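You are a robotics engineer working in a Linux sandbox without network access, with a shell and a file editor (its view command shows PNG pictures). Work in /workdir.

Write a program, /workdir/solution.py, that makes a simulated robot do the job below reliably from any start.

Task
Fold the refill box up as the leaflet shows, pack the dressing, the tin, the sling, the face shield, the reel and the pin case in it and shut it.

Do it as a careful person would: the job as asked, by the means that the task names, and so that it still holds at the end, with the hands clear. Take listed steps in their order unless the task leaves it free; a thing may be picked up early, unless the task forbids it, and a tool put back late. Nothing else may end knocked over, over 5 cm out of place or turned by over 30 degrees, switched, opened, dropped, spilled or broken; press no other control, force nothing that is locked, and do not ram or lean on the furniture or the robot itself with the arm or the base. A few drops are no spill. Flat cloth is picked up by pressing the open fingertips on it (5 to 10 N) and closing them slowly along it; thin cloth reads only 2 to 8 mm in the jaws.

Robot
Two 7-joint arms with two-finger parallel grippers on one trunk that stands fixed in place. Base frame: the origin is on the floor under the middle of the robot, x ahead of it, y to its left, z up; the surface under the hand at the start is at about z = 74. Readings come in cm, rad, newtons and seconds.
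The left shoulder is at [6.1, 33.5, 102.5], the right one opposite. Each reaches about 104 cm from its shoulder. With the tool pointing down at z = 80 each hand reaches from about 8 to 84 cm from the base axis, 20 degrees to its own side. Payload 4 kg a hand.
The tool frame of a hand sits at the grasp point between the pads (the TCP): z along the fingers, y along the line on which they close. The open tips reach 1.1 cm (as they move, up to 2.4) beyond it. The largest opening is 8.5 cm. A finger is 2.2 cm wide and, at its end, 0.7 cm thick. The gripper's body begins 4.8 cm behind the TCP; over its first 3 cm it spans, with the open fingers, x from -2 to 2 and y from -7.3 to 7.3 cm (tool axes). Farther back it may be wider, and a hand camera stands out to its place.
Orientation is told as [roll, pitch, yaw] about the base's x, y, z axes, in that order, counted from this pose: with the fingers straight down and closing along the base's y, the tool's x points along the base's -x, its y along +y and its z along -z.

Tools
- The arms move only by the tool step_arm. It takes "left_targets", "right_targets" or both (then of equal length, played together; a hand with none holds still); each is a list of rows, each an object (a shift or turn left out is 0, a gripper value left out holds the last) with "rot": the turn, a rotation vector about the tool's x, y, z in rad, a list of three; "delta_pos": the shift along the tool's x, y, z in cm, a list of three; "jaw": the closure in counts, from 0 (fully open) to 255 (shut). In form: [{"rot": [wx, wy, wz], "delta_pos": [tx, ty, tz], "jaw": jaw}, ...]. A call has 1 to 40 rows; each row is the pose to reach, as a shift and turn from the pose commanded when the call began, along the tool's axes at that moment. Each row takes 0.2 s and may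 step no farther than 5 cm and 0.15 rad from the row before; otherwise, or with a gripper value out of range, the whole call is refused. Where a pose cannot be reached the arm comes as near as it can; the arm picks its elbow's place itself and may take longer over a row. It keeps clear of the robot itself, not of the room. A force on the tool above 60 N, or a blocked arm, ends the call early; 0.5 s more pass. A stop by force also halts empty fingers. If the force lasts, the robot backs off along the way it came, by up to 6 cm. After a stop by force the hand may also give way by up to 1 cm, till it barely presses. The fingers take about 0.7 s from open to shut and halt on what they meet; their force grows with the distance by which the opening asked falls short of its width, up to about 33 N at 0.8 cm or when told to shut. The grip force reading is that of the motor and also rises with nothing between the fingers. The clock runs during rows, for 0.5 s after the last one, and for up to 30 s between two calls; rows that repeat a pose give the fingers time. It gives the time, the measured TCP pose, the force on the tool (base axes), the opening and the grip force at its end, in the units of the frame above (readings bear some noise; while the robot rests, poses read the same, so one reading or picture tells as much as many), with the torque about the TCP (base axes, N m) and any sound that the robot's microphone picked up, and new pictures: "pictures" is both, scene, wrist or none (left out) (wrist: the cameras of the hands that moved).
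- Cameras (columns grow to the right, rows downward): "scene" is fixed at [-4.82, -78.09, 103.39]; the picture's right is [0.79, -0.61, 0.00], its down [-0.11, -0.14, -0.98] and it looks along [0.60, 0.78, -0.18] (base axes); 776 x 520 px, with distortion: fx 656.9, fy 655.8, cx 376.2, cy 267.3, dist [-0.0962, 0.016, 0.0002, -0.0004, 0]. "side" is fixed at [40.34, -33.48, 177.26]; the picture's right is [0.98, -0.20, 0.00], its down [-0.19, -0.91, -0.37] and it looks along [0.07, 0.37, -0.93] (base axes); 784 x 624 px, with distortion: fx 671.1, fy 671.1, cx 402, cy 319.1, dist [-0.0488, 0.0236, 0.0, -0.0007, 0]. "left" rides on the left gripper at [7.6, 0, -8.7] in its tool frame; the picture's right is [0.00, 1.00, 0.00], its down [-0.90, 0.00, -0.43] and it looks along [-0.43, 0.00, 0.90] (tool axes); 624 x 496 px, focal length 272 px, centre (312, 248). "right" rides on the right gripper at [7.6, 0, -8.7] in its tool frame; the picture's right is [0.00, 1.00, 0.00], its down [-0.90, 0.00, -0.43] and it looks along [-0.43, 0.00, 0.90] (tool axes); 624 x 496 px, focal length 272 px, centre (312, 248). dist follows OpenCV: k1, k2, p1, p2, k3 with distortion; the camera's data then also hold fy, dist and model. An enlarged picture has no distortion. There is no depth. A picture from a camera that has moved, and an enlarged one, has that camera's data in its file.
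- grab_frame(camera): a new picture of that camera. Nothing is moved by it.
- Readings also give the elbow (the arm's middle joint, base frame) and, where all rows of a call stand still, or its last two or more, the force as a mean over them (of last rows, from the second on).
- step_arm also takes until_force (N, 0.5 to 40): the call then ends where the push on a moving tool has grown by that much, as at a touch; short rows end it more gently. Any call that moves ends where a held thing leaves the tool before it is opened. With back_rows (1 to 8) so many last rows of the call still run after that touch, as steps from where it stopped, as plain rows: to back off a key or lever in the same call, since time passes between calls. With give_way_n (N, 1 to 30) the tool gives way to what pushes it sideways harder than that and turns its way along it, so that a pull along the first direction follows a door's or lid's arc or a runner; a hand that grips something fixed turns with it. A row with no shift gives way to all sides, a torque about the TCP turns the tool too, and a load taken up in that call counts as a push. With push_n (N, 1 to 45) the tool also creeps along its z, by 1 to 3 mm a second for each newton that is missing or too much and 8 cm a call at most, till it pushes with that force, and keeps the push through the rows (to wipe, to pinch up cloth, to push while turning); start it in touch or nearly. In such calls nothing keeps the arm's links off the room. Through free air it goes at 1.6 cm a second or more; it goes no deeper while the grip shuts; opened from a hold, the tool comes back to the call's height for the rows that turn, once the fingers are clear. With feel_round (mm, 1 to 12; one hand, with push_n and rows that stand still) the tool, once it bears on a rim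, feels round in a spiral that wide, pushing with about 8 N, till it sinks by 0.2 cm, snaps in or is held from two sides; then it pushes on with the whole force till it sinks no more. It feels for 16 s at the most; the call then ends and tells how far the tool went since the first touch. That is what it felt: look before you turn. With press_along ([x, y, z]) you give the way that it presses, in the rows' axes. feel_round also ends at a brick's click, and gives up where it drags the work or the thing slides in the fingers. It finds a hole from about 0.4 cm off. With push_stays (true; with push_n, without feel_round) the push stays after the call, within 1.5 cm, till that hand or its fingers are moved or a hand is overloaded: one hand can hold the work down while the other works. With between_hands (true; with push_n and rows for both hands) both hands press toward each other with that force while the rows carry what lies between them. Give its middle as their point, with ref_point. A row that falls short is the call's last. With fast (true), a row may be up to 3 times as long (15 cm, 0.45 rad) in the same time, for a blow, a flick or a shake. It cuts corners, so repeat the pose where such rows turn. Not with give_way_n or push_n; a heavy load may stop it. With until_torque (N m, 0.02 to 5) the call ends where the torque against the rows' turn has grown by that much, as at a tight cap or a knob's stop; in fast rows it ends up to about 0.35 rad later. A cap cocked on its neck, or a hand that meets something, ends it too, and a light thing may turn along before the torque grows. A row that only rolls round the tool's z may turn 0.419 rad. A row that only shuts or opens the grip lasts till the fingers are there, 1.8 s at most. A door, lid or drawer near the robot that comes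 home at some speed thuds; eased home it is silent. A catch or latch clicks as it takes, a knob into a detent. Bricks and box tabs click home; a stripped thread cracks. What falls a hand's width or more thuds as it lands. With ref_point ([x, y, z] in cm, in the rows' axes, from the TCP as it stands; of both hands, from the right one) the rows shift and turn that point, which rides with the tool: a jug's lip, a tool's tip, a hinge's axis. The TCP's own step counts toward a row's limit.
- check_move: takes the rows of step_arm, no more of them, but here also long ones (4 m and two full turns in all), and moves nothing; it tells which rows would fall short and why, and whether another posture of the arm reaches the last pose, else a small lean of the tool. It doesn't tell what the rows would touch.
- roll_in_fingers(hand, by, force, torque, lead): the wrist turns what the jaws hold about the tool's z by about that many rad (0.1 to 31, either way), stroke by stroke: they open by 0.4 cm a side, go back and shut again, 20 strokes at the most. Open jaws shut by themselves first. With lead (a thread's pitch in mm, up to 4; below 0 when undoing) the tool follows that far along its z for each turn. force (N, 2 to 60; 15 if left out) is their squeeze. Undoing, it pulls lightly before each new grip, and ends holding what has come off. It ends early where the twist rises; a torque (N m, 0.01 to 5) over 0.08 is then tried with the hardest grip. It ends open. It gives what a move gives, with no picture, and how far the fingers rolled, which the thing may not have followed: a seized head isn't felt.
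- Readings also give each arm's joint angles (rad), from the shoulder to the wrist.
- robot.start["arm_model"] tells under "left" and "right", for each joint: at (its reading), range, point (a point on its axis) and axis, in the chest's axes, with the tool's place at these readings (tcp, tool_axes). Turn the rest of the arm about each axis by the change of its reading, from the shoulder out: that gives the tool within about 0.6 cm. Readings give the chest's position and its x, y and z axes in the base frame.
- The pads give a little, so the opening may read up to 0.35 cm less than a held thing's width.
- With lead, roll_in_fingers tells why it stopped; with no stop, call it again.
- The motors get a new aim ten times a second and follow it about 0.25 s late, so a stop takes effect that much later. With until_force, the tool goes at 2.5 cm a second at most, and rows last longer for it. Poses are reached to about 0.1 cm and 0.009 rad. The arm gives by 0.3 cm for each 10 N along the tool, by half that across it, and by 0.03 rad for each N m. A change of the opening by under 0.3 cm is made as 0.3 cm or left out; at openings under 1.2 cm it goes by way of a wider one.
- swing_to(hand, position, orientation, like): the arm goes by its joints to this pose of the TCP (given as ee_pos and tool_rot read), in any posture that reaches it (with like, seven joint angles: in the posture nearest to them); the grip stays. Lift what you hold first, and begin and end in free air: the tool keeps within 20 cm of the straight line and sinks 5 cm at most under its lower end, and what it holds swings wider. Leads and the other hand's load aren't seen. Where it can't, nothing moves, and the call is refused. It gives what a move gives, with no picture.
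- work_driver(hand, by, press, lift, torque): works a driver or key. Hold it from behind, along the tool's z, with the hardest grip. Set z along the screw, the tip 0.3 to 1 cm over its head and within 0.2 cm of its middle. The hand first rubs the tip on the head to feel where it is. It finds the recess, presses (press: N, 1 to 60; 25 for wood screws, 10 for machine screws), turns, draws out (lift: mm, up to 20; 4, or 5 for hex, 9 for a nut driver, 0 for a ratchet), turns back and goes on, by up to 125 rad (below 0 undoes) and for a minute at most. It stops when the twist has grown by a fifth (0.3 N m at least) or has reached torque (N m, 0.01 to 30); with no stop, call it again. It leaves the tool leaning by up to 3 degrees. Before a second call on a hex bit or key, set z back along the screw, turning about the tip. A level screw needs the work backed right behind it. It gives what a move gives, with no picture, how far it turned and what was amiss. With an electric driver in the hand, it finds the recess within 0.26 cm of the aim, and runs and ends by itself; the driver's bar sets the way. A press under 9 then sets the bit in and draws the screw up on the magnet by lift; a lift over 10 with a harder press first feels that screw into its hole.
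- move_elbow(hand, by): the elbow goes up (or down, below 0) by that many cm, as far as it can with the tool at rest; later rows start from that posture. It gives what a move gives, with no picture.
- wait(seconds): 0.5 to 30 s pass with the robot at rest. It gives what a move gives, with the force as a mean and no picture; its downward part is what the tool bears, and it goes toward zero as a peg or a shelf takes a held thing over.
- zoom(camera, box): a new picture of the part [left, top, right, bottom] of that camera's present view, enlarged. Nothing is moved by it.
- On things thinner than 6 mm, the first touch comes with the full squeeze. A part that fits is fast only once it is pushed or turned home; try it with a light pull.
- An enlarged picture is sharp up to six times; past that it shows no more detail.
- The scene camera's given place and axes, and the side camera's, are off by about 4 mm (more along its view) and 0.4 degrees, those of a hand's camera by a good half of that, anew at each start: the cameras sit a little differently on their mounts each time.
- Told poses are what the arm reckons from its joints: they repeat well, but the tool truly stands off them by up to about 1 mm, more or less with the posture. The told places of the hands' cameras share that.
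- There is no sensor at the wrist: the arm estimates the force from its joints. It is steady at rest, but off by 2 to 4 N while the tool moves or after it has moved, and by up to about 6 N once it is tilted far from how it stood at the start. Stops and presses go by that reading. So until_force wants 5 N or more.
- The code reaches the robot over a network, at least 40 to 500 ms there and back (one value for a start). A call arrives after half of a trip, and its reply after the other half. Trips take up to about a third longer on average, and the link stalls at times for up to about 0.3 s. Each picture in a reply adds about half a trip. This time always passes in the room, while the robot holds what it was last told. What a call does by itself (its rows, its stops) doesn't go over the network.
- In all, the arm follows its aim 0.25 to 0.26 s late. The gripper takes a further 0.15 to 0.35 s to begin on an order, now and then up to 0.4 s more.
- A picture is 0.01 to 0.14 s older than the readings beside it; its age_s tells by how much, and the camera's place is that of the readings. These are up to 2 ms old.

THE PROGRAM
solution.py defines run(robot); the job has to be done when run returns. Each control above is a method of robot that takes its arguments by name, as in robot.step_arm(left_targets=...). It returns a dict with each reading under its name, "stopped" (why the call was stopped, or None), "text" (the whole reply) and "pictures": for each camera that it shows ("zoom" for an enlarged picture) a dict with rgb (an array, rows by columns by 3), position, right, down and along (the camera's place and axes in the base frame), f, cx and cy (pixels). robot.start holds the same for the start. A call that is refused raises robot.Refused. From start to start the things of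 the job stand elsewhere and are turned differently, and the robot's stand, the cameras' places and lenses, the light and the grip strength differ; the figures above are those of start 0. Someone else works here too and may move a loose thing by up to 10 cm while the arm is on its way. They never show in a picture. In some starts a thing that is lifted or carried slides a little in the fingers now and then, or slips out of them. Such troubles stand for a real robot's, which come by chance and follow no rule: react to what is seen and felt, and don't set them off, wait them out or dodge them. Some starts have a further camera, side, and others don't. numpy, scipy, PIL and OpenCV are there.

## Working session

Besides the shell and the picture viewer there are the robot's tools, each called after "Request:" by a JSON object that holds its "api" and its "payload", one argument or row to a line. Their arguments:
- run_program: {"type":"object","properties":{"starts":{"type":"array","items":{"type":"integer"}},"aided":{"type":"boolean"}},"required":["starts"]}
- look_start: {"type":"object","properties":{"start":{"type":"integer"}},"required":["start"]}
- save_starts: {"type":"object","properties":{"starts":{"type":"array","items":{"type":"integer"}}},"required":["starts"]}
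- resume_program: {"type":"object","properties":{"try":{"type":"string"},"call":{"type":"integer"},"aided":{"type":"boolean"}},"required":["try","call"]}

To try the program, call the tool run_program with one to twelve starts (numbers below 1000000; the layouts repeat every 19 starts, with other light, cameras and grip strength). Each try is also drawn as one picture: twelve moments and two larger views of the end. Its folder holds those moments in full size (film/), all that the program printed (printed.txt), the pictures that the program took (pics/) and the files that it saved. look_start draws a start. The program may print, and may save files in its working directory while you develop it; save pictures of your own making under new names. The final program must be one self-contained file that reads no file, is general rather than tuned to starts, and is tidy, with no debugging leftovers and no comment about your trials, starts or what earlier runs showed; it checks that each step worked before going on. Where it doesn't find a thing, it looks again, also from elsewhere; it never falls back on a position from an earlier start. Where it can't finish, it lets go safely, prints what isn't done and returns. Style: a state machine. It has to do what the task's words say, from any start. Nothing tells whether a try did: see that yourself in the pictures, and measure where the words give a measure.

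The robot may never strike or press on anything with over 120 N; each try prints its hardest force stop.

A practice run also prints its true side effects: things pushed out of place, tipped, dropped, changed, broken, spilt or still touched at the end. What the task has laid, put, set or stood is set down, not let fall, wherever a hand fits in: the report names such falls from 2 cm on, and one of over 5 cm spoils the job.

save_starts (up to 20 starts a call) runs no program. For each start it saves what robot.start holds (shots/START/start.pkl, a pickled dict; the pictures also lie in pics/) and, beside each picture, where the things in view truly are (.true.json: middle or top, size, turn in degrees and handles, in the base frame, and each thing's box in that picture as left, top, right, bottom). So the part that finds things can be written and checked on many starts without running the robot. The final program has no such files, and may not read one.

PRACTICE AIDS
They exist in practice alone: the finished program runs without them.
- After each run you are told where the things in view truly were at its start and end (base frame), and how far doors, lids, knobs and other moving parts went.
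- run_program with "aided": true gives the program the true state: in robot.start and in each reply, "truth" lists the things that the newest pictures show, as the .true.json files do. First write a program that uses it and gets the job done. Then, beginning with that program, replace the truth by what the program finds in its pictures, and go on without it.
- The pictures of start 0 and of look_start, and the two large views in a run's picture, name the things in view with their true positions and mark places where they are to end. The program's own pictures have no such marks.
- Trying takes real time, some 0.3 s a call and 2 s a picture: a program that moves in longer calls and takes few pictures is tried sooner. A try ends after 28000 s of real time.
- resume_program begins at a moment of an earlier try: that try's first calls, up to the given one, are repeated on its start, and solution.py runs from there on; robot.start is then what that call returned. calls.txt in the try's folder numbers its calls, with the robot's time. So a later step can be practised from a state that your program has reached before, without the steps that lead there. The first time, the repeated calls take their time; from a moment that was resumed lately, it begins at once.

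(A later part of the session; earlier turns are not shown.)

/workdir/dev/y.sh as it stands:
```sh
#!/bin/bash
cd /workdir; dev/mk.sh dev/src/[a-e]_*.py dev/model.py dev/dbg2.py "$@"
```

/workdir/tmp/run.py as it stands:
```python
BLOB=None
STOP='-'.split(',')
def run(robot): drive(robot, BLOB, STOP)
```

```bash
cd /workdir; wc -l dev/src/*.py; cat dev/r.sh; cat dev/src/e_job.py
```

```text
  216 dev/src/a_geom.py
  197 dev/src/b_hand.py
   96 dev/src/c_box.py
  323 dev/src/d_eyes.py
  747 dev/src/e_job.py
 1579 total
#!/bin/bash
# r.sh <snapshot pkl or -> <stop states, comma separated, or -> [extra py file]
cd /workdir
{ if [ "$1" = - ]; then echo "BLOB=None"; else echo "BLOB='$(base64 -w0 $1)'"; fi
  echo "STOP='$2'.split(',')"; echo "def run(robot): drive(robot, BLOB, STOP)"; } > tmp/run.py
dev/y.sh tmp/run.py $3


# ---------------------------------------------------------------- the job

HOLDS = {            # the point of the box that is pressed, the way the wrist leans, the lean, the opening, the force
    'floor by right': ((-2, -2.3, CARD), (-0.6, -0.8), 30, 6, 34),
    'floor by left': ((3.4, 5.4, CARD), (0.4, 1), 30, 5, 34),
    'near floor by right': ((-7, -1.3, CARD), (-1, -0.3), 20, 5, 34),
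    'lid by right': ((0, 14.1, CARD), (0, -1), 34, 5, 34),
    'front wall by right': ((0, -7.45, 5.3), (0, -1), 50, 4, 15)}
ERECT = {'front wall': 89.5, 'wall top': 88, 'inner wall': 92, 'near side': 89, 'far side': 89}
GRIP_HEIGHT, CARRY_HEIGHT, FINGER_ROOM = 1.05, 6.2, 0.55
WALLS = ('near side', 'far side', 'front wall', 'wall top', 'inner wall')
COVER = ('back wall', 'lid', 'flap')
RETRIES = {          # after a mishap in a state: the panels that may stand otherwise, and the state to go on from
    'crease_ears': (tuple(name for name in PANELS if name.endswith('ear')), 'crease_ears'),
    'crease_inner_wall': (WALLS[2:], 'crease_inner_wall'),
    'raise_front_wall': (WALLS[2:], 'raise_front_wall'),
    'raise_near_side': (WALLS[:1], 'raise_near_side'),
    **dict.fromkeys(('stand_walls', 'roll_inner_wall', 'press_tabs'), (WALLS, 'stand_walls')),
    'crease_wings': (('near wing', 'far wing'), 'crease_wings'),
    'crease_flap': (COVER, 'crease_flap'),
    'raise_back_wall': (COVER, 'raise_back_wall'),
    **dict.fromkeys(('pick', 'move_aside', 'put', 'check_contents'), (COVER[:2], 'pick')),
    **dict.fromkeys(('tip_lid', 'tuck_flap', 'check_lid'), (COVER, 'tip_lid'))}
MOST_TRIES = 8


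class Job:
    """The state machine: each state does one step, checks it and names the next state."""

    def __init__(self, robot):
        self.robot = robot
        readings = dict(robot.start)
        self.left, self.right = Hand(robot, readings, 'left'), Hand(robot, readings, 'right')
        self.left.other, self.right.other = self.right, self.left
        self.camera_errors, self.casts = {'left': [], 'right': []}, {'left': [], 'right': []}
        self.angles, self.angles_before = dict.fromkeys(PANELS, 0), {}
        self.box = self.spot = self.table = self.held = None
        self.things, self.packed, self.carried = {}, set(), None
        self.mishaps, self.picks, self.failed = collections.Counter(), collections.Counter(), None

    def step(self, state):
        """Run one state and tell the next."""
        self.angles_before.setdefault(state, dict(self.angles))
        try:
            return getattr(self, state)()
        except (Trouble, self.robot.Refused) as trouble:
            print(f'{state}: {trouble}')
            self.mishaps[state] += 1
            self.failed = self.failed if state == 'recover' else state
            return 'recover' if self.mishaps[state] < MOST_TRIES else 'give_up'

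    # ------------------------------------------------------------ looking

    def picture(self, hand):
        time.sleep(0.2)
        picture = self.robot.grab_frame(camera=hand.side)['pictures'][hand.side]
        errors, casts = self.camera_errors[hand.side], self.casts[hand.side]
        centres, radii = hand.other.balls()
        if self.carried:
            centres, radii = np.vstack([centres, hand.pose.tips()]), np.r_[radii, 3.2]
        view = View(picture, np.median(errors or [np.zeros(4)], axis=0)).read_colours((centres, radii), casts)
        casts.append(view.cast)
        if len(errors) < 7 and hand.opening > OPEN - 0.1:
            error = camera_error(picture, hand.measured())
            view.place(error)
            if view.plain_behind(hand.measured()):
                errors.append(error)
            view.place(np.median(errors or [np.zeros(4)], axis=0))
        return view

    def look(self, hand, *free):
        """Bring the box's frame, and the angles of the named panels, up to date from where the hand is."""
        self.locate([self.picture(hand)], free)
        if self.held and np.linalg.norm(self.box.to_base(self.held[2]) - self.held[1].measured().tips()) > 3:
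            raise Trouble('the box is not under the holding hand')

    def locate(self, views, free=(), guesses=()):
        """Fit the box where it was, else search ever more widely; its angles may also be near one of the guesses."""
        for yaws in (None, range(-30, 31, 3), range(-180, 180, 5))[0 if self.box else 2:]:
            for guess in (self.angles, *guesses):
                rough = search_box(views, guess, np.add(yaws, self.box.yaw if self.box else 0)) if yaws else self.box
                frame, angles = fit_box(views, rough, guess, free)
                share, in_sight = agreement(views, frame, angles)
                stayed = self.box and self.box.distance(frame) < 1 and not guesses
                if share > (0.78 if stayed else 0.88) and in_sight > 200:
                    self.box, self.angles = frame, angles
                    return
        raise Trouble('the box is not to be seen as it should be')

    def expect(self, hand, name, usual, least):
        """Look whether a panel has stayed folded by the least angle. Near its usual angle, that one is the surer."""
        self.angles[name] = usual
        self.look(hand, name)
        if self.angles[name] < least:
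            raise Trouble(f'the {name} stands at {self.angles[name]:.0f} degrees')
        if abs(self.angles[name] - usual) < 8:
            self.angles[name] = usual

    # ------------------------------------------------------------ holding and sliding

    def park(self, hand, *places):
        """Take a hand to its own side, clear of the box and of these places."""
        s = 1 if hand is self.left else -1
        aside = max(s * place[1] for place in (self.box.origin, *places)) + 26 if self.box else 32
        rest = vec(44, s * min(aside, 52), TABLE + 23)
        if np.linalg.norm(hand.pose.p - rest) > 3:
            hand.travel([Pose(rest, TOOL_DOWN, OPEN)], height=18)
            hand.straighten()

    def make_room(self, hand, place):
        """Park the other hand, unless it is clear of the box and of this place already."""
        s = 1 if hand is self.right else -1
        if min(s * (hand.other.pose.p[1] - y) for y in (place[1], self.box.y)) < 24:
            self.park(hand.other, place)

    def let_go(self):
        if self.held:
            self.held[1].release()
            self.held = None

    def hold(self, name):
        """Have one hand press the box down on the table, unless it does so already."""
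        if self.held and self.held[0] == name:
            return
        hand = self.left if name.endswith('left') else self.right
        self.let_go()
        self.park(hand.other)
        point, toward, lean, width, force = HOLDS[name]

        def above(height, width):
            return camera_up(*self.box.place([edge_at(vec(*point) + height * UP, vec(*toward, 0), lean, width)]))

        hand.travel([above(max(4, 11 - point[2]), OPEN), above(0, width)], either_way=False)
        self.look(hand)
        hand.follow([above(1.2, width)])
        self.touch(hand, point[2])
        self.held = name, hand, vec(*point)
        hand.bear(force)

    def touch(self, hand, height):
        """Lower the hand until its lowest fingertip meets the box, which should be at this height."""
        touched = hand.feel(-3 * UP, 6)
        pose = hand.measured()
        lowest = pose.tips()[2] - 1.1 * abs(pose.R[2, 0]) - pose.width / 2 * abs(pose.R[2, 1])
        if not touched or abs(lowest - TABLE - height) > 0.7:
            raise Trouble(f'the {hand.side} hand does not find the box under it')

    def slide(self, goal, points):
        """Press fingertips on these points of the box, by hand, and slide it over the table to the goal."""
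        def tracks():
            route = self.table.route(footprint(self.angles), self.box, goal)
            return {hand: np.array([f.to_base(vec(*point, CARD)) for f in route]) for hand, point in points.items()}

        self.let_go()
        poses = {}
        for hand, track in tracks().items():
            toward = (hand.arm.shoulder - track) * vec(1, 1, 0)
            lean = np.clip(2 * (np.linalg.norm(toward, axis=1).max() - 64), 6, 40)
            pose = camera_up(edge_at(track[0], toward.mean(0), lean, 0))
            hand.travel([pose.shifted(11 * UP).opened(OPEN)] + [pose.shifted(p - track[0]) for p in track[::3]], either_way=lean < 15)
            poses[hand] = hand.alike(pose).shifted(-track[0])
        self.locate([self.picture(hand) for hand in points])
        paths = tracks()
        for hand, track in paths.items():
            hand.follow([poses[hand].shifted(track[0] + 1.2 * UP)])
        for hand in paths:
            self.touch(hand, CARD)
        for hand, track in paths.items():
            lead = track[-1] + 0.7 * unit(track[-1] - track[-2])       # the arm trails by its give
            paths[hand] = [hand.pose.shifted(p - track[0] - 0.7 * UP) for p in (track[0], *track, lead, lead)]
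        move_together(paths)
        move_together({hand: [hand.pose.shifted(z * UP).opened(OPEN * (z > 2)) for z in (1, 4, 7, 10, 12, 12)] for hand in paths})
        self.box = goal
        self.locate([self.picture(hand) for hand in points])

    def move_box(self, goal, slack, choices=(((0, 23), (0, 1)),)):
        """Bring the box to the goal, by the pair of points for the left and the right hand that suits them best."""
        def strain(pair):
            left, right = (np.array([f.to_base(vec(*point, 0)) for f in (self.box, goal)]) for point in pair)
            reach = np.linalg.norm([left - self.left.arm.shoulder, right - self.right.arm.shoulder] * vec(1, 1, 0), axis=2)
            return sum(np.maximum(excess, 0).sum() for excess in (
                reach - 64, 5 * (28 - reach), 5 * (self.table.edge + 3 - right[:, 0]), 2 * (right[:, 1] - left[:, 1] + 10)))

        for _ in range(4):
            if self.box.distance(goal) > slack:
                self.slide(goal, dict(zip((self.left, self.right), min(choices, key=strain))))
        if self.box.distance(goal) > slack + 1:
            raise Trouble('the box does not follow the hands')
        self.spot = goal

    def free_spot(self, beside, least_y):
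        """The best place for the box as it is folded now, with room for a finger at these points beside it."""
        return self.table.spot(np.vstack([footprint(self.angles), [(x, y, 0) for x, y in beside]]), least_y)

    # ------------------------------------------------------------ folding one panel

    def finger(self, hinge, out, x, z, width=OPEN):
        """The pose with the outer fingertip's inner edge x out from a hinge and z above the table."""
        return self.box.place([finger_at(hinge + out * x + UP * z, leaning(out, 4), out, width)])[0]

    def lift(self, hand, hinge, out, length, preload, angle, then=(), clear=0.8):
        """Lift a flat panel by its edge: a fingertip on the table presses the edge toward the hinge and rises.

        Returns the finger's pose as a function of its place, corrected by what the touches told."""
        at = functools.partial(self.finger, hinge, out)
        hand.travel([at(length + clear, 12), at(length + clear, 1.2), *(at(*place) for place in then)])
        self.look(hand)
        hand.follow([at(length + clear, 7), at(length + clear, 1.2), at(length + 0.8, 1.2)])
        above, outward = hand.pose.p, self.box.axes @ out
        if not hand.feel(-2.2 * UP):
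            raise Trouble('no table is felt beside the panel')
        floor = 1.22 + (hand.pose.p - above)[2]
        if abs(floor) > 0.6:
            raise Trouble('something lies in the way beside the panel')
        for more in (0, 3, 5):
            x, low = length - 0.085 * (preload + more), floor - 0.15 - more / 30
            hand.follow([at(length + 0.8, low), at(x, low), at(x, low)])
            for _ in range(2):
                missing = preload + more - hand.force @ outward
                if missing > 1.5:
                    x -= min(0.7, 0.12 * missing)
                    hand.follow([at(x, low)] * 2)
            moved = hand.measured().p - above
            edge, rise = 0.8 + moved @ outward, 1.22 + moved[2] - floor
            if hand.force @ outward > preload - 5 and abs(edge) < 1 and rise < 0.15:
                hand.follow([at(x - length + length * cos(a), floor + length * sin(a) - a / 200)
                             for a in np.linspace(0, angle, int(angle / 11) + 2)[1:]])
                if angle > 60 or hand.force @ outward > 0.3 * preload:
                    return lambda x, z, width=OPEN: at(x + edge, z + floor, width)
            elif rise < 0.1:                                                # the edge stands off the table already
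                return lambda x, z, width=OPEN: at(x, z + floor, width)
            hand.follow([hand.pose.shifted(UP), at(length + 1, 1.2 + (hand.pose.p - above)[2] + 1), at(length + 1, floor + 0.1)])
        raise Trouble('the fingertip slips off the edge of the panel')

    def raise_panel(self, hand, hinge, out, length, preload, angle, then, width=OPEN, first=40):
        """Lift a panel, get behind it, push it up to an angle and go on through the places that follow."""
        at = self.lift(hand, hinge, out, length, preload, first, then[-1:])
        back = [at(length * cos(first) + 1, length * sin(first)), at(length + 0.5, 1.2), at(length + 0.4, 0.1)]
        up = [at(length * cos(a) - 0.7, max(0.1, length * sin(a) - 1), np.interp(a, [40, 85], [OPEN, width]))
              for a in np.arange(15, angle + 1, 11)]
        hand.follow(back)
        hand.follow(up + [at(*place) for place in then])
        return at

    def crease(self, hand, name, hinge, out, length, preload, dwell, usual):
        """Fold a panel right over, so that it springs back to stand about upright."""
        def arc(a, radius=min(length - 0.9, 4)):
            return radius * cos(a), radius * sin(a) + 0.25, 5

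        over = [arc(a) for a in np.linspace(112, 176, 6)] + [arc(176)] * dwell
        at = self.raise_panel(hand, hinge, out, length, preload, 92, over, width=5)
        hand.follow([at(*arc(a)) for a in (140, 105, 70)] + [at(*arc(70, 7)), at(4, 14)])
        self.expect(hand, name, usual, usual - 20)

    def raise_side(self, hand, end, y):
        """Push a side upright; the finger stays against it."""
        out = ENDS[end] * EX
        return self.raise_panel(hand, out * SIDE_HINGE + y * EY, out, 5, 13, 70, [(0.4, 4)] + [(-0.3, 4)] * 3)

    # ------------------------------------------------------------ the states
< truncated lines 276-477 >
...------------------ packing

    def spot_things(self, view):
        """Note where the things in the view lie; tells which were seen."""
        seen = {name: frame for name, thing in THINGS.items() if (frame := find_thing(view, thing))}
        self.things.update(seen)
        return seen

    def lies_packed(self, name):
        """Whether a thing lies on the box's floor, clear of where the wings and the flap will go."""
        frame = self.things[name]
        frame = Frame(frame.x, frame.y, self.box.yaw) if THINGS[name].round else frame
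        x, y, _ = self.box.to_local(frame.to_base(block(THINGS[name].size))).T
        return np.abs(x).max() < 10 and y.min() > -5.9 and y.max() < 6.6

    def search(self, name):
        """Look for a thing from one place after another."""
        tray, box = self.table.tray, self.box.origin
        places = [tray + vec(*by, 0) for by in ((0, 0), (9, 5), (-9, -5), (0, -12))] + [box, (tray + box) / 2, box + vec(9, -6, 0)]
        for place in [self.things[name].origin] + places if name in self.things else places:
            hand = self.left if place[1] > 14 else self.right
            toward = (hand.arm.shoulder - place) * vec(1, 1, 0)
            with contextlib.suppress(Trouble):
                self.make_room(hand, place)
                hand.travel([Pose(place + 21 * UP + unit(toward) * max(0, np.linalg.norm(toward) - 66), TOOL_DOWN, OPEN)], height=21)
                if name in self.spot_things(self.picture(hand)):
                    return
        raise Trouble(f'the {name} is not found')

    def grip(self, frame, lean, width, height=0):
        """The pose that has a thing in this frame between the jaws, lifted by a height."""
        pose = tips_at(vec(0, 0, GRIP_HEIGHT + 1.1 * abs(sin(lean)) + height), leaning(EX, lean), EY, 4)
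        return frame.place([pose.opened(width)])[0]

    def clearance(self, name, points):
        """How far the points lie from the box's walls and from the things other than the named one."""
        gaps = [outside(points, frame, THINGS[other]) for other, frame in self.things.items() if other != name]
        return np.min(gaps + [np.abs(outside(points, self.box, INSIDE))], axis=0)

    def finger_room(self, name, frame, width):
        return self.clearance(name, frame.to_base(fingers_beside(width))).min()

    def roomiest(self, name, frame, reach):
        """The place for a thing, within this reach of the frame, that leaves enough room for it and for the fingers."""
        size = THINGS[name].size
        points = frame.to_base(np.vstack([rim(block(size)[[0, 2, 6, 4]]), fingers_beside(size[1])]))
        shifts = np.array(list(itertools.product(*[np.linspace(-reach, reach, 11)] * 2, [0])))
        room = np.minimum(self.clearance(name, points + shifts[:, None]), 0.7)
        best = shifts[np.argmax(room.min(1) + room.mean(1) - 0.1 * np.linalg.norm(shifts, axis=1))]
        return Frame(*(frame.origin + best)[:2], frame.yaw)

    def seat(self, name):
        return Frame(*self.box.to_base(THINGS[name].place)[:2], self.box.yaw)

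    def grasp(self, name):
        """The frame and the width at which to grip a thing: by its sides if the fingers fit there, else by its ends."""
        frame, (length, width, _) = self.things[name], THINGS[name].size
        ways = [(frame.yaw, width), (frame.yaw + 90, length)]
        if THINGS[name].round:
            ways = [(self.box.yaw + more, width) for more in (0, 30, -30, 60, -60, 90)]
        grasps = [(Frame(frame.x, frame.y, yaw), width) for yaw, width in ways]
        return max(grasps, key=lambda grasp: min(self.finger_room(name, *grasp), FINGER_ROOM))

    def porter(self, name, frame):
        """A hand, and a lean of it, that reaches both a thing in this frame and its place in the box."""
        for leans, hand in itertools.product(((0, 12, -12), (25, -25)), (self.right, self.left)):
            for lean in leans:
                if all(hand.reaches([self.grip(end, way, OPEN, height) for height in (0, 12)])
                       for end, way in ((frame, lean), (self.seat(name), -abs(lean)))):
                    return hand, lean
        raise Trouble(f'the {name} is out of reach')

    def settle(self, hand, goal, slack):
        """Lower the hand to a pose, or until it meets something no more than the slack above it."""
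        above = goal.p + slack * UP
        blocked = hand.feel(above - hand.pose.p, 10, carrying=bool(self.carried))
        if blocked or hand.feel(-slack * UP, 6) and hand.pose.p[2] > above[2] + 0.15:
            raise Trouble(f'the {hand.side} hand does not get down')

    def unhand(self, hand):
        """Open the fingers just enough to leave the thing, and rise to where it can be seen."""
        hand.follow([hand.pose.opened(hand.pose.width + 1)] * 4)
        self.carried = None
        hand.follow([hand.pose.shifted(6 * UP), hand.pose.shifted(12 * UP).opened(OPEN)])

    def pick(self):
        """Take the next thing that is not in the box yet. One that keeps failing waits for the others."""
        name = min((name for name in THINGS if name not in self.packed), key=lambda name: self.picks[name] // 3, default=None)
        if name is None:
            return 'check_contents'
        if self.picks[name] > MOST_TRIES:
            return 'give_up'
        self.picks[name] += 1
        if name not in self.things:
            self.search(name)
        for _ in range(4):
            aim = self.grasp(name)[0]
            hand, lean = self.porter(name, aim)
            self.make_room(hand, aim.origin)
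            hand.travel([self.grip(aim, lean, OPEN, 11), self.grip(aim, lean, OPEN)])
            if name not in self.spot_things(self.picture(hand)):
                self.search(name)
            elif np.linalg.norm(self.things[name].origin - aim.origin) < 1.5:
                break
        else:
            raise Trouble(f'the {name} does not lie still')
        frame, width = self.grasp(name)
        frame = Frame(frame.x, frame.y, aim.yaw + wrap(frame.yaw - aim.yaw, 180))
        opening = width + 2 * np.clip(self.finger_room(name, frame, width) - 0.15, 0.35, 0.85)
        hand.travel([self.grip(frame, lean, opening, 5.5), self.grip(frame, lean, opening)], height=9)
        self.settle(hand, self.grip(frame, lean, opening), 0.5)
        self.carried = name, hand, lean, frame
        for less in (-0.15, 0.3, 0.7):          # a thing that is nearly square may lie the other way round
            hand.follow([hand.pose.opened(width - less)] * 4)
            if hand.grips:
                return 'put' if width == THINGS[name].size[1] else 'move_aside'
        raise Trouble(f'the {name} is not between the fingers')

    def move_aside(self):
        """Shift a thing that is held by its ends away from its neighbours, so that it can be taken by its sides."""
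        name, hand = self.carried[:2]
        goal = self.roomiest(name, self.things[name], 2.5)
        hand.shift(0.3 * UP, carrying=True)
        hand.feel(goal.origin - self.things[name].origin, 10)
        hand.shift(-0.3 * UP)
        self.things[name] = goal
        self.unhand(hand)
        return 'pick'

    def put(self):
        """Set the carried thing down at its place in the box."""
        name, hand, lean, _ = self.carried

        def at(height):
            return self.grip(self.roomiest(name, self.seat(name), 0.8), -abs(lean), hand.pose.width, height)

        hand.shift(CARRY_HEIGHT * UP, step=2.5, carrying=True)
        hand.travel([at(CARRY_HEIGHT), at(0)], height=9, either_way=not lean, carrying=True)
        self.look(hand)
        hand.follow([at(CARRY_HEIGHT)], carrying=True)
        if not hand.grips:
            raise Trouble(f'the {name} has slipped from the fingers')
        self.settle(hand, at(-0.9), 1.7)
        self.unhand(hand)
        view = self.picture(hand)
        self.locate([view])
        if name not in self.spot_things(view):
            self.search(name)
        astray = np.linalg.norm(self.things[name].origin - self.seat(name).origin) > 1.2 and self.picks[name] < 5
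        if self.lies_packed(name) and not astray:
            self.packed.add(name)
        return 'pick'

    def check_contents(self):
        self.things = {name: self.seat(name) for name in THINGS}
        hand = self.right
        self.make_room(hand, self.box.origin)
        hand.travel([Pose(self.box.to_base(vec(-2, -4, 19)), TOOL_DOWN, OPEN)], height=17)
        view = self.picture(hand)
        self.locate([view])
        for name in THINGS.keys() - self.spot_things(view).keys():
            self.search(name)
        self.packed = set(filter(self.lies_packed, THINGS))
        return 'tip_lid' if len(self.packed) == len(THINGS) else 'pick'

    # ------------------------------------------------------------ shutting

    def cage(self, lean):
        """The pose with one finger behind the upright back wall; the other presses the lid down as the lean lessens."""
        return self.box.place([finger_at(vec(0, 7.87, 3.8), leaning(EY, lean), EY, OPEN)])[0]

    def tip_lid(self):
        """Push the lid up and over from behind, and end with the back wall and the lid between the open fingers."""
        left = self.left
        self.hold('front wall by right')

        def edge(wall, lid, radius, lean, roll=0):
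            along, rear = leaning(EY, lean), vec(0, cos(lean), -sin(lean))
            point = on_lid(wall, lid, min(radius, 14.4), CARD / 2) + along * max(0, radius - 14.4) + 1.1 * rear
            return tips_at(point, along, EX * cos(roll) + rear * sin(roll), 0.6)

        def flat(lid, radius, lean):
            point = on_lid(90, lid, radius, CARD / 2) + 0.75 * vec(0, cos(lean), -sin(lean)) * (lid < 90 - lean)
            return finger_at(point, leaning(EY, lean), -EY, OPEN)

        up = [edge(*place) for place in ((22, 2, 16.8, 12), (38, 4, 16.8, 12), (55, 7, 16.6, 12), (72, 10, 12.5, 16),
                                         (88, 13, 11.5, 20), (90, 25, 10, 26))]
        over = [edge(90, 30, 9.5, 28, 45), edge(90, 35, 9, 30, 90)]
        over += blend(over[-1], flat(40, 8.5, 33), 8) + [flat(52, 7.8, 35)]
        behind, up, over = (self.box.place(poses) for poses in ([edge(22, 0, 16.8, 12).shifted(1.5 * EY)], up, over))
        left.travel(behind + up + over + [self.cage(10)], height=24)
        left.follow(up, step=2)
        left.follow(over + [self.cage(35), self.cage(33)], step=1)
        if self.right.measured().p[2] < self.right.pose.p[2] - 0.7:
            raise Trouble('the box has slid from under the right hand')
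        return 'tuck_flap'

    def tuck_flap(self):
        """The right fingertips steer the flap in behind the front wall while the left hand brings the lid down."""
        left, right = self.left, self.right

        def tips(y, z, lean=35):
            return self.box.place([tips_at(vec(0, y - 1.1 * cos(lean), z - 1.1 * sin(lean)), leaning(-EY, lean), EX, 4)])[0]

        right.release(0.25)
        self.held = None
        right.follow([right.pose.shifted(-7 * right.pose.R[:, 2]), tips(-12, 12), tips(-8.2, 11)])
        right.follow([tips(-7.7, 9.3), tips(-7, 8.4), tips(-5.7, 7.8)], step=0.6)
        for lean, places in ((27.5, [(-5.9, 6.8), (-6, 6.5, 25)]), (22, [(-6.15, 6.5, 25)]), (19, [(-6.35, 6.5, 25)]), (16, [])):
            left.follow([self.cage(lean)], angle=0.04)
            if places:
                right.follow([tips(*place) for place in places], step=0.6, angle=0.06)
        right.follow([tips(-9, 7.5), tips(-16, 14)], step=2)
        left.follow([self.cage(9)] + [self.cage(7)] * 20, angle=0.04)
        left.follow([left.pose.shifted(self.box.axes @ vec(0, 0.5, z)) for z in (0.8, 1.8)], step=0.3)
        left.shift(12 * UP, step=2)
        return 'check_lid'

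    def check_lid(self):
        self.angles.update({'back wall': 90, 'lid': 90, 'flap': 90})
        self.park(self.left)
        self.right.travel([Pose(self.box.to_base(vec(3, -5, 19)), TOOL_DOWN, OPEN)], height=17, either_way=False)
        self.look(self.right, 'back wall', 'lid')
        if self.angles['back wall'] + self.angles['lid'] < 172:
            raise Trouble('the lid is not shut')
        self.park(self.right)
        return None

    # ------------------------------------------------------------ after a mishap

    def set_back(self):
        """If the carried thing is still between the fingers, set it down where it was taken, or else where the hand is."""
        name, hand, lean, frame = self.carried
        if hand.grips:
            with contextlib.suppress(Trouble, self.robot.Refused):
                if np.linalg.norm((hand.pose.p - frame.origin)[:2]) > 2:
                    hand.travel([self.grip(frame, lean, hand.pose.width, CARRY_HEIGHT)], height=9, carrying=True)
            hand.feel(UP * (TABLE + 1 - hand.pose.p[2]), 6)
        self.carried = None
        del self.things[name]

    def clear_hands(self):
        """Let go of everything and raise the hands; the one that holds the box down goes last."""
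        for hand in (self.left, self.right):
            hand.pose = hand.pose if hand.bearing else hand.measured()
        with contextlib.suppress(Trouble, self.robot.Refused):
            if self.carried:
                self.set_back()
        for hand in sorted((self.left, self.right), key=lambda hand: bool(hand.bearing)):
            with contextlib.suppress(Trouble, self.robot.Refused):
                hand.release()
                if hand.pose.p[2] < TABLE + 15:
                    loose = hand.pose.opened(min(hand.opening + 1.2, OPEN))
                    hand.follow([loose] * 3 + [loose.shifted(-3 * loose.R[:, 2]), loose.shifted(UP * (TABLE + 17 - loose.p[2]))], step=2)
        self.held = self.carried = None

    def recover(self):
        """Clear the hands, see from several places how the box stands now, and go on from the state that fits."""
        self.clear_hands()
        panels, state = RETRIES.get(self.failed, ((), self.failed))
        if state != 'survey':
            self.park(self.right)
            views = []
            for way in np.array([0, 120, 240]) + 40 * self.mishaps['recover']:
                with contextlib.suppress(Trouble):
                    self.left.travel([Pose(self.box.to_base(vec(3, 4, 24)) + 10 * heading(way), TOOL_DOWN, OPEN)], height=22)
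                views.append(self.picture(self.left))
            self.locate(views, panels, [self.angles_before.get(state, self.angles)])
            if self.spot and self.angles['back wall'] < 20:
                self.move_box(self.spot, 3.5)
        return state

    def give_up(self):
        self.clear_hands()
        undone = ['folding the box up'] if self.angles['back wall'] < 20 else []
        undone += [f'packing the {name}' for name in THINGS if name not in self.packed]
        print('Not done:', ', '.join(undone + ['shutting the box']))
        return None


def run(robot):
    job, state = Job(robot), 'survey'
    while state:
        state = job.step(state)
```

```bash
cd /workdir; sed -n 262,475p dev/src/e_job.py
```

```text
    # ------------------------------------------------------------ the states

    def survey(self):
        """Find the box, and the room that the table leaves for it."""
        self.park(self.right)
        views = []
        for x, y, z in ((56, 20, 104), (34, 20, 108), (42, 36, 108), (46, 4, 108)):
            self.left.travel([Pose(vec(x, y, z), TOOL_DOWN, OPEN)], height=24, either_way=False)
            self.left.straighten()
            views.append(self.picture(self.left))
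            with contextlib.suppress(Trouble):
                if len(views) > 1:
                    self.locate(views)
                    break
        else:
            raise Trouble('the box is not found')
        self.table = Table(views, [self.box.to_base(corners) for corners in folded(self.angles)])
        for hand in (self.left, self.right):
            hand.walls[1:] = [(vec(1, 0, -0.35), self.table.leaflet - 0.35 * TABLE)]
        return 'place'

    def place(self):
        """Slide the blank to where the hands can get at all its panels."""
        goal = self.free_spot([(0, -18.9)], 16)
        reach = np.linalg.norm((goal.origin - self.right.arm.shoulder)[:2])
        self.move_box(goal, 1.8 if reach < 77 else 0.9, [((-12 * s, 21), (13 * s, -10)) for s in (1, -1)])
        return 'crease_ears'

    def crease_ears(self):
        for side, end in (('far', 'front'), ('far', 'back'), ('near', 'back'), ('near', 'front')):
            name = f'{side} {end} ear'
            if self.angles[name] < 68:
                hand = self.right if name == 'near front ear' else self.left
                self.hold(f'floor by {hand.other.side}')
                hinge = vec(ENDS[side] * (13.8 if end == 'back' else 12.9), ENDS[end] * EAR_HINGE, 0)
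                self.crease(hand, name, hinge, ENDS[end] * EY, 5.78, 8, 0, 88)
        return 'crease_inner_wall'

    def crease_inner_wall(self):
        """Bend the inner wall over. A push on its edge, toward the hinge, makes it bend at its own crease."""
        right = self.right

        def on_edge(angle, radius, width=4):
            point = vec(0, -13.14 - radius * cos(angle), 0.46 + radius * sin(angle))
            return self.box.place([tips_at(point, leaning(-EY, np.interp(angle, [50, 120], [42, 6])), EX, width)])[0]

        self.hold('floor by left')
        at = self.lift(right, vec(0, -12.9, 0), -EY, 5.05, 12, 70)
        right.follow([at(4, 4.4), at(6.5, 3.5), at(6.5, 7)])
        arc = [on_edge(angle, 4.35) for angle in np.linspace(30, 145, 12)]
        right.travel([on_edge(30, 7), *arc], height=7)
        right.follow([on_edge(27, 5.6), *arc, on_edge(160, 3.6)] + [on_edge(180, 3.6)] * 6, step=0.5, angle=0.08)
        right.follow([on_edge(angle, 3.4) for angle in (150, 120)], step=1.5)
        right.follow([right.pose.shifted(self.box.axes @ vec(0, y, z)) for y, z in ((-2.5, 0.5), (-4.5, 1), (-4.5, 6))], step=2)
        right.travel([self.finger(vec(-2.5, -WALL_HINGE, 0), -EY, 6, 12)])
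        self.angles['wall top'] = 10
        self.expect(right, 'inner wall', 84, 70)
        return 'draw_nearer'

    def draw_nearer(self):
        """The blank is shorter now; if it lies far from the right arm, use the room that this has made."""
        goal = self.free_spot([(-12, -15), (-2, -15)], 24)
        if goal.y < self.box.y - 2.5:
            self.move_box(goal, 1.8)
        return 'raise_front_wall'

    def raise_front_wall(self):
        """Leave the front wall standing aslant, so that a finger can get under it."""
        self.hold('floor by left')
        at = self.lift(self.right, vec(-2.5, -WALL_HINGE, 0), -EY, 5.2, 12, 68)
        self.right.follow([at(6.5, 4), at(7, 9), at(5, 14)])
        self.expect(self.right, 'front wall', 35, 20)
        return 'raise_near_side'

    def raise_near_side(self):
        self.hold('floor by left')
        at = self.raise_side(self.right, 'near', -1)
        self.right.follow([at(4.6, 3.6), at(4.6, 9), at(4, 14)])
        self.expect(self.right, 'near side', 46, 30)
        return 'stand_walls'

    def corner(self, x, y, z, way, lean, width):
        """The pose with a corner of one fingertip at this point of the box; that finger lies the given way from the other."""
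        out = heading(-way)
        return self.box.place([finger_at(vec(x, y, z) - 1.1 * np.cross(UP, out), leaning(out, lean), out, width)])[0]

    def stand_walls(self):
        """The left hand stands astride the far side; one finger of the right stands the near side and the front wall up."""
        left, right, corner = self.left, self.right, self.corner
        if min(self.angles[name] for name in WALLS[:3]) > 78:            # only the tabs can keep them up so
            self.angles.update(ERECT)
            return 'bring_box'
        self.hold('near floor by right')
        self.raise_side(left, 'far', 4.5)
        astride, = self.box.place([finger_at(vec(11.15, 5.2, 1.6), -UP, heading(35), OPEN)])
        left.follow([astride], step=0.7, angle=0.08)
        self.touch(left, CARD)
        left.bear(40)
        self.let_go()
        self.held = 'astride', left, self.box.to_local(left.measured().tips())
        self.angles['far side'] = 85
        right.travel([corner(-9, -13.3, 13, 60, 9, OPEN), corner(-11, -13.3, 1, 60, 9, OPEN), corner(-5, -7.5, 0.7, 90, 0, 0)])
        self.look(right, 'front wall')
        under = [corner(x, -13.3, z, 60, 9, OPEN) for x, z in ((-11, 1), (-10, 1), (-8.6, 1.8), (-7.2, 2.1), (-6.2, 2.1), (-6.2, 1.2))]
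        up = [corner(x, y, z, 60, lean, width) for x, y, z, lean, width in (
            (-6.3, -12.2, 1.7, 9, OPEN), (-6.3, -10.9, 3, 5, OPEN), (-7.1, -9.4, 3.6, 2, 6.8), (-8.3, -7.0, 3.7, 0, 4.2))]
        square = [corner(-8.2, -7.0, 3.9, 60, 22, 7.5), corner(-7, -7.1, 3.8, 90, 38, 5.5)]
        right.travel(under + up + square)
        right.follow(under[1:], step=1)
        for pose in up + square:
            right.follow(blend(right.pose, pose, 7) + [pose])
        return 'roll_inner_wall'

    def roll_inner_wall(self):
        """The upper finger rolls the inner wall over the ears, until the jaws hold all three layers flat together."""
        right = self.right
        self.left.heard = right.heard = ''
        for z, lean, width in ((3.7, 40, 4.8), (3.2, 25, 4.2), (2.5, 15, 3.6), (1.4, 4, 3), (0.7, 0, 2.6), (0.7, 0, 0)):
            pose = self.corner(-7, -7.3, z, 90, lean, width)
            right.follow(blend(right.pose, pose, 5) + [pose])
        for _ in range(4):
            if right.opening < 1.15:
                break
            for z, lean in ((1.5, 12), (0.8, 0)):
                right.follow([self.corner(-7, -7.5, z, 90, lean, 0)] * 2, angle=0.05)
        if not 0.6 < right.opening < 1.6:
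            raise Trouble('the inner wall has not rolled in')
        return 'press_tabs'

    def press_tabs(self):
        """Press the wall's top down and inward, which sends the tabs into their slots."""
        left, right = self.left, self.right
        self.let_go()
        left.shift(vec(0.5, 0, 6))
        over, = self.box.place([tips_at(vec(6, -7.5, 6.5), leaning(EX, 20), EX, 0)])
        left.travel([over.shifted(2 * UP), over], height=10)
        left.follow([over])
        self.touch(left, 5.5)
        left.shift(-0.4 * UP)
        left.bear(44, self.box.axes @ unit(vec(0, 0.6, -1)))
        shut = right.pose
        for pull in (0.6, 1, 0.2):
            right.follow([shut.shifted(-pull * self.box.axes[:, 1]).opened(1.3)] * 12)
            if 'click' in left.heard + right.heard:
                break
            right.follow([shut] * 6)
        right.wait(2)
        right.follow([shut.opened(1.5)] * 3)
        left.release()
        left.shift(vec(0, 10, 5))
        right.follow([right.pose.opened(3)] * 3 + [right.pose.shifted(8 * UP).opened(3), right.pose.shifted(14 * UP).opened(OPEN)])
        if 'click' not in left.heard + right.heard:
            raise Trouble('the tabs have not clicked')
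        self.angles.update(ERECT)
        self.expect(right, 'front wall', ERECT['front wall'], 78)
        return 'bring_box'

    def bring_box(self):
        """Slide the box up to the tray."""
        self.move_box(self.free_spot([(-9, -10), (9, -10)], 12), 2.5)
        return 'crease_wings'

    def crease_wings(self):
        for side in ('far', 'near'):
            if self.angles[f'{side} wing'] < 74:
                self.hold('lid by right')
                self.crease(self.left, f'{side} wing', vec(ENDS[side] * WING_HINGE, 21.8, 0), ENDS[side] * EX, 4.1, 13, 8, 93.5)
        return 'crease_flap'

    def crease_flap(self):
        """Fold the flap only so far that it will still spring against the inner wall and hold the lid shut."""
        if self.angles['flap'] < 35:
            self.hold('lid by right')
            at = self.raise_panel(self.left, FLAP_HINGE * EY, EY, FLAP, 13, 81, [(-0.5, 3)] * 9)
            self.left.follow([at(3.2, 2.5), at(3.2, 6), at(3, 14)])
            self.expect(self.left, 'flap', 51, 35)
        return 'raise_back_wall'

    def raise_back_wall(self):
        """Take the lid by its flap and swing it up with the back wall."""
        left = self.left
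        self.hold('front wall by right')

        def at(angle, lean, width):
            along = leaning(-EY, lean)
            return self.box.place([tips_at(on_lid(angle, 0, LID) - 1.5 * along, along, EY, width)])[0]

        def swing():
            return [at(angle, max(0, 0.68 * (angle - 20)), 0) for angle in (*range(10, 91, 10), 97)]

        left.travel([at(0, 0, OPEN).shifted(11 * UP), at(0, 0, 7), *swing()])
        self.look(left)
        left.follow([at(0, 0, 7).shifted(5 * UP), at(0, 0, 7)] + [at(0, 0, 0)] * 6, step=2)
        if not 0.05 < left.opening < 0.7:
            raise Trouble('the flap is not between the fingers')
        left.follow(swing() + swing()[-1:] * 8, step=2, carrying=True)
        left.follow([at(angle, 0.8 * (angle - 35), 0) for angle in (85, 70, 55)] + [at(55, 16, 5)] * 3, step=2)
        left.follow([at(55, 16, 5).shifted(6 * UP), at(55, 0, OPEN).shifted(10 * UP + 6 * self.box.axes[:, 1])])
        self.expect(left, 'back wall', 36.5, 20)
        self.let_go()
        return 'pick'

    # ------------------------------------------------------------ packing

    def spot_things(self, view):
        """Note where the things in the view lie; tells which were seen."""
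        seen = {name: frame for name, thing in THINGS.items() if (frame := find_thing(view, thing))}
        self.things.update(seen)
        return seen

    def lies_packed(self, name):
        """Whether a thing lies on the box's floor, clear of where the wings and the flap will go."""
        frame = self.things[name]
        frame = Frame(frame.x, frame.y, self.box.yaw) if THINGS[name].round else frame
```

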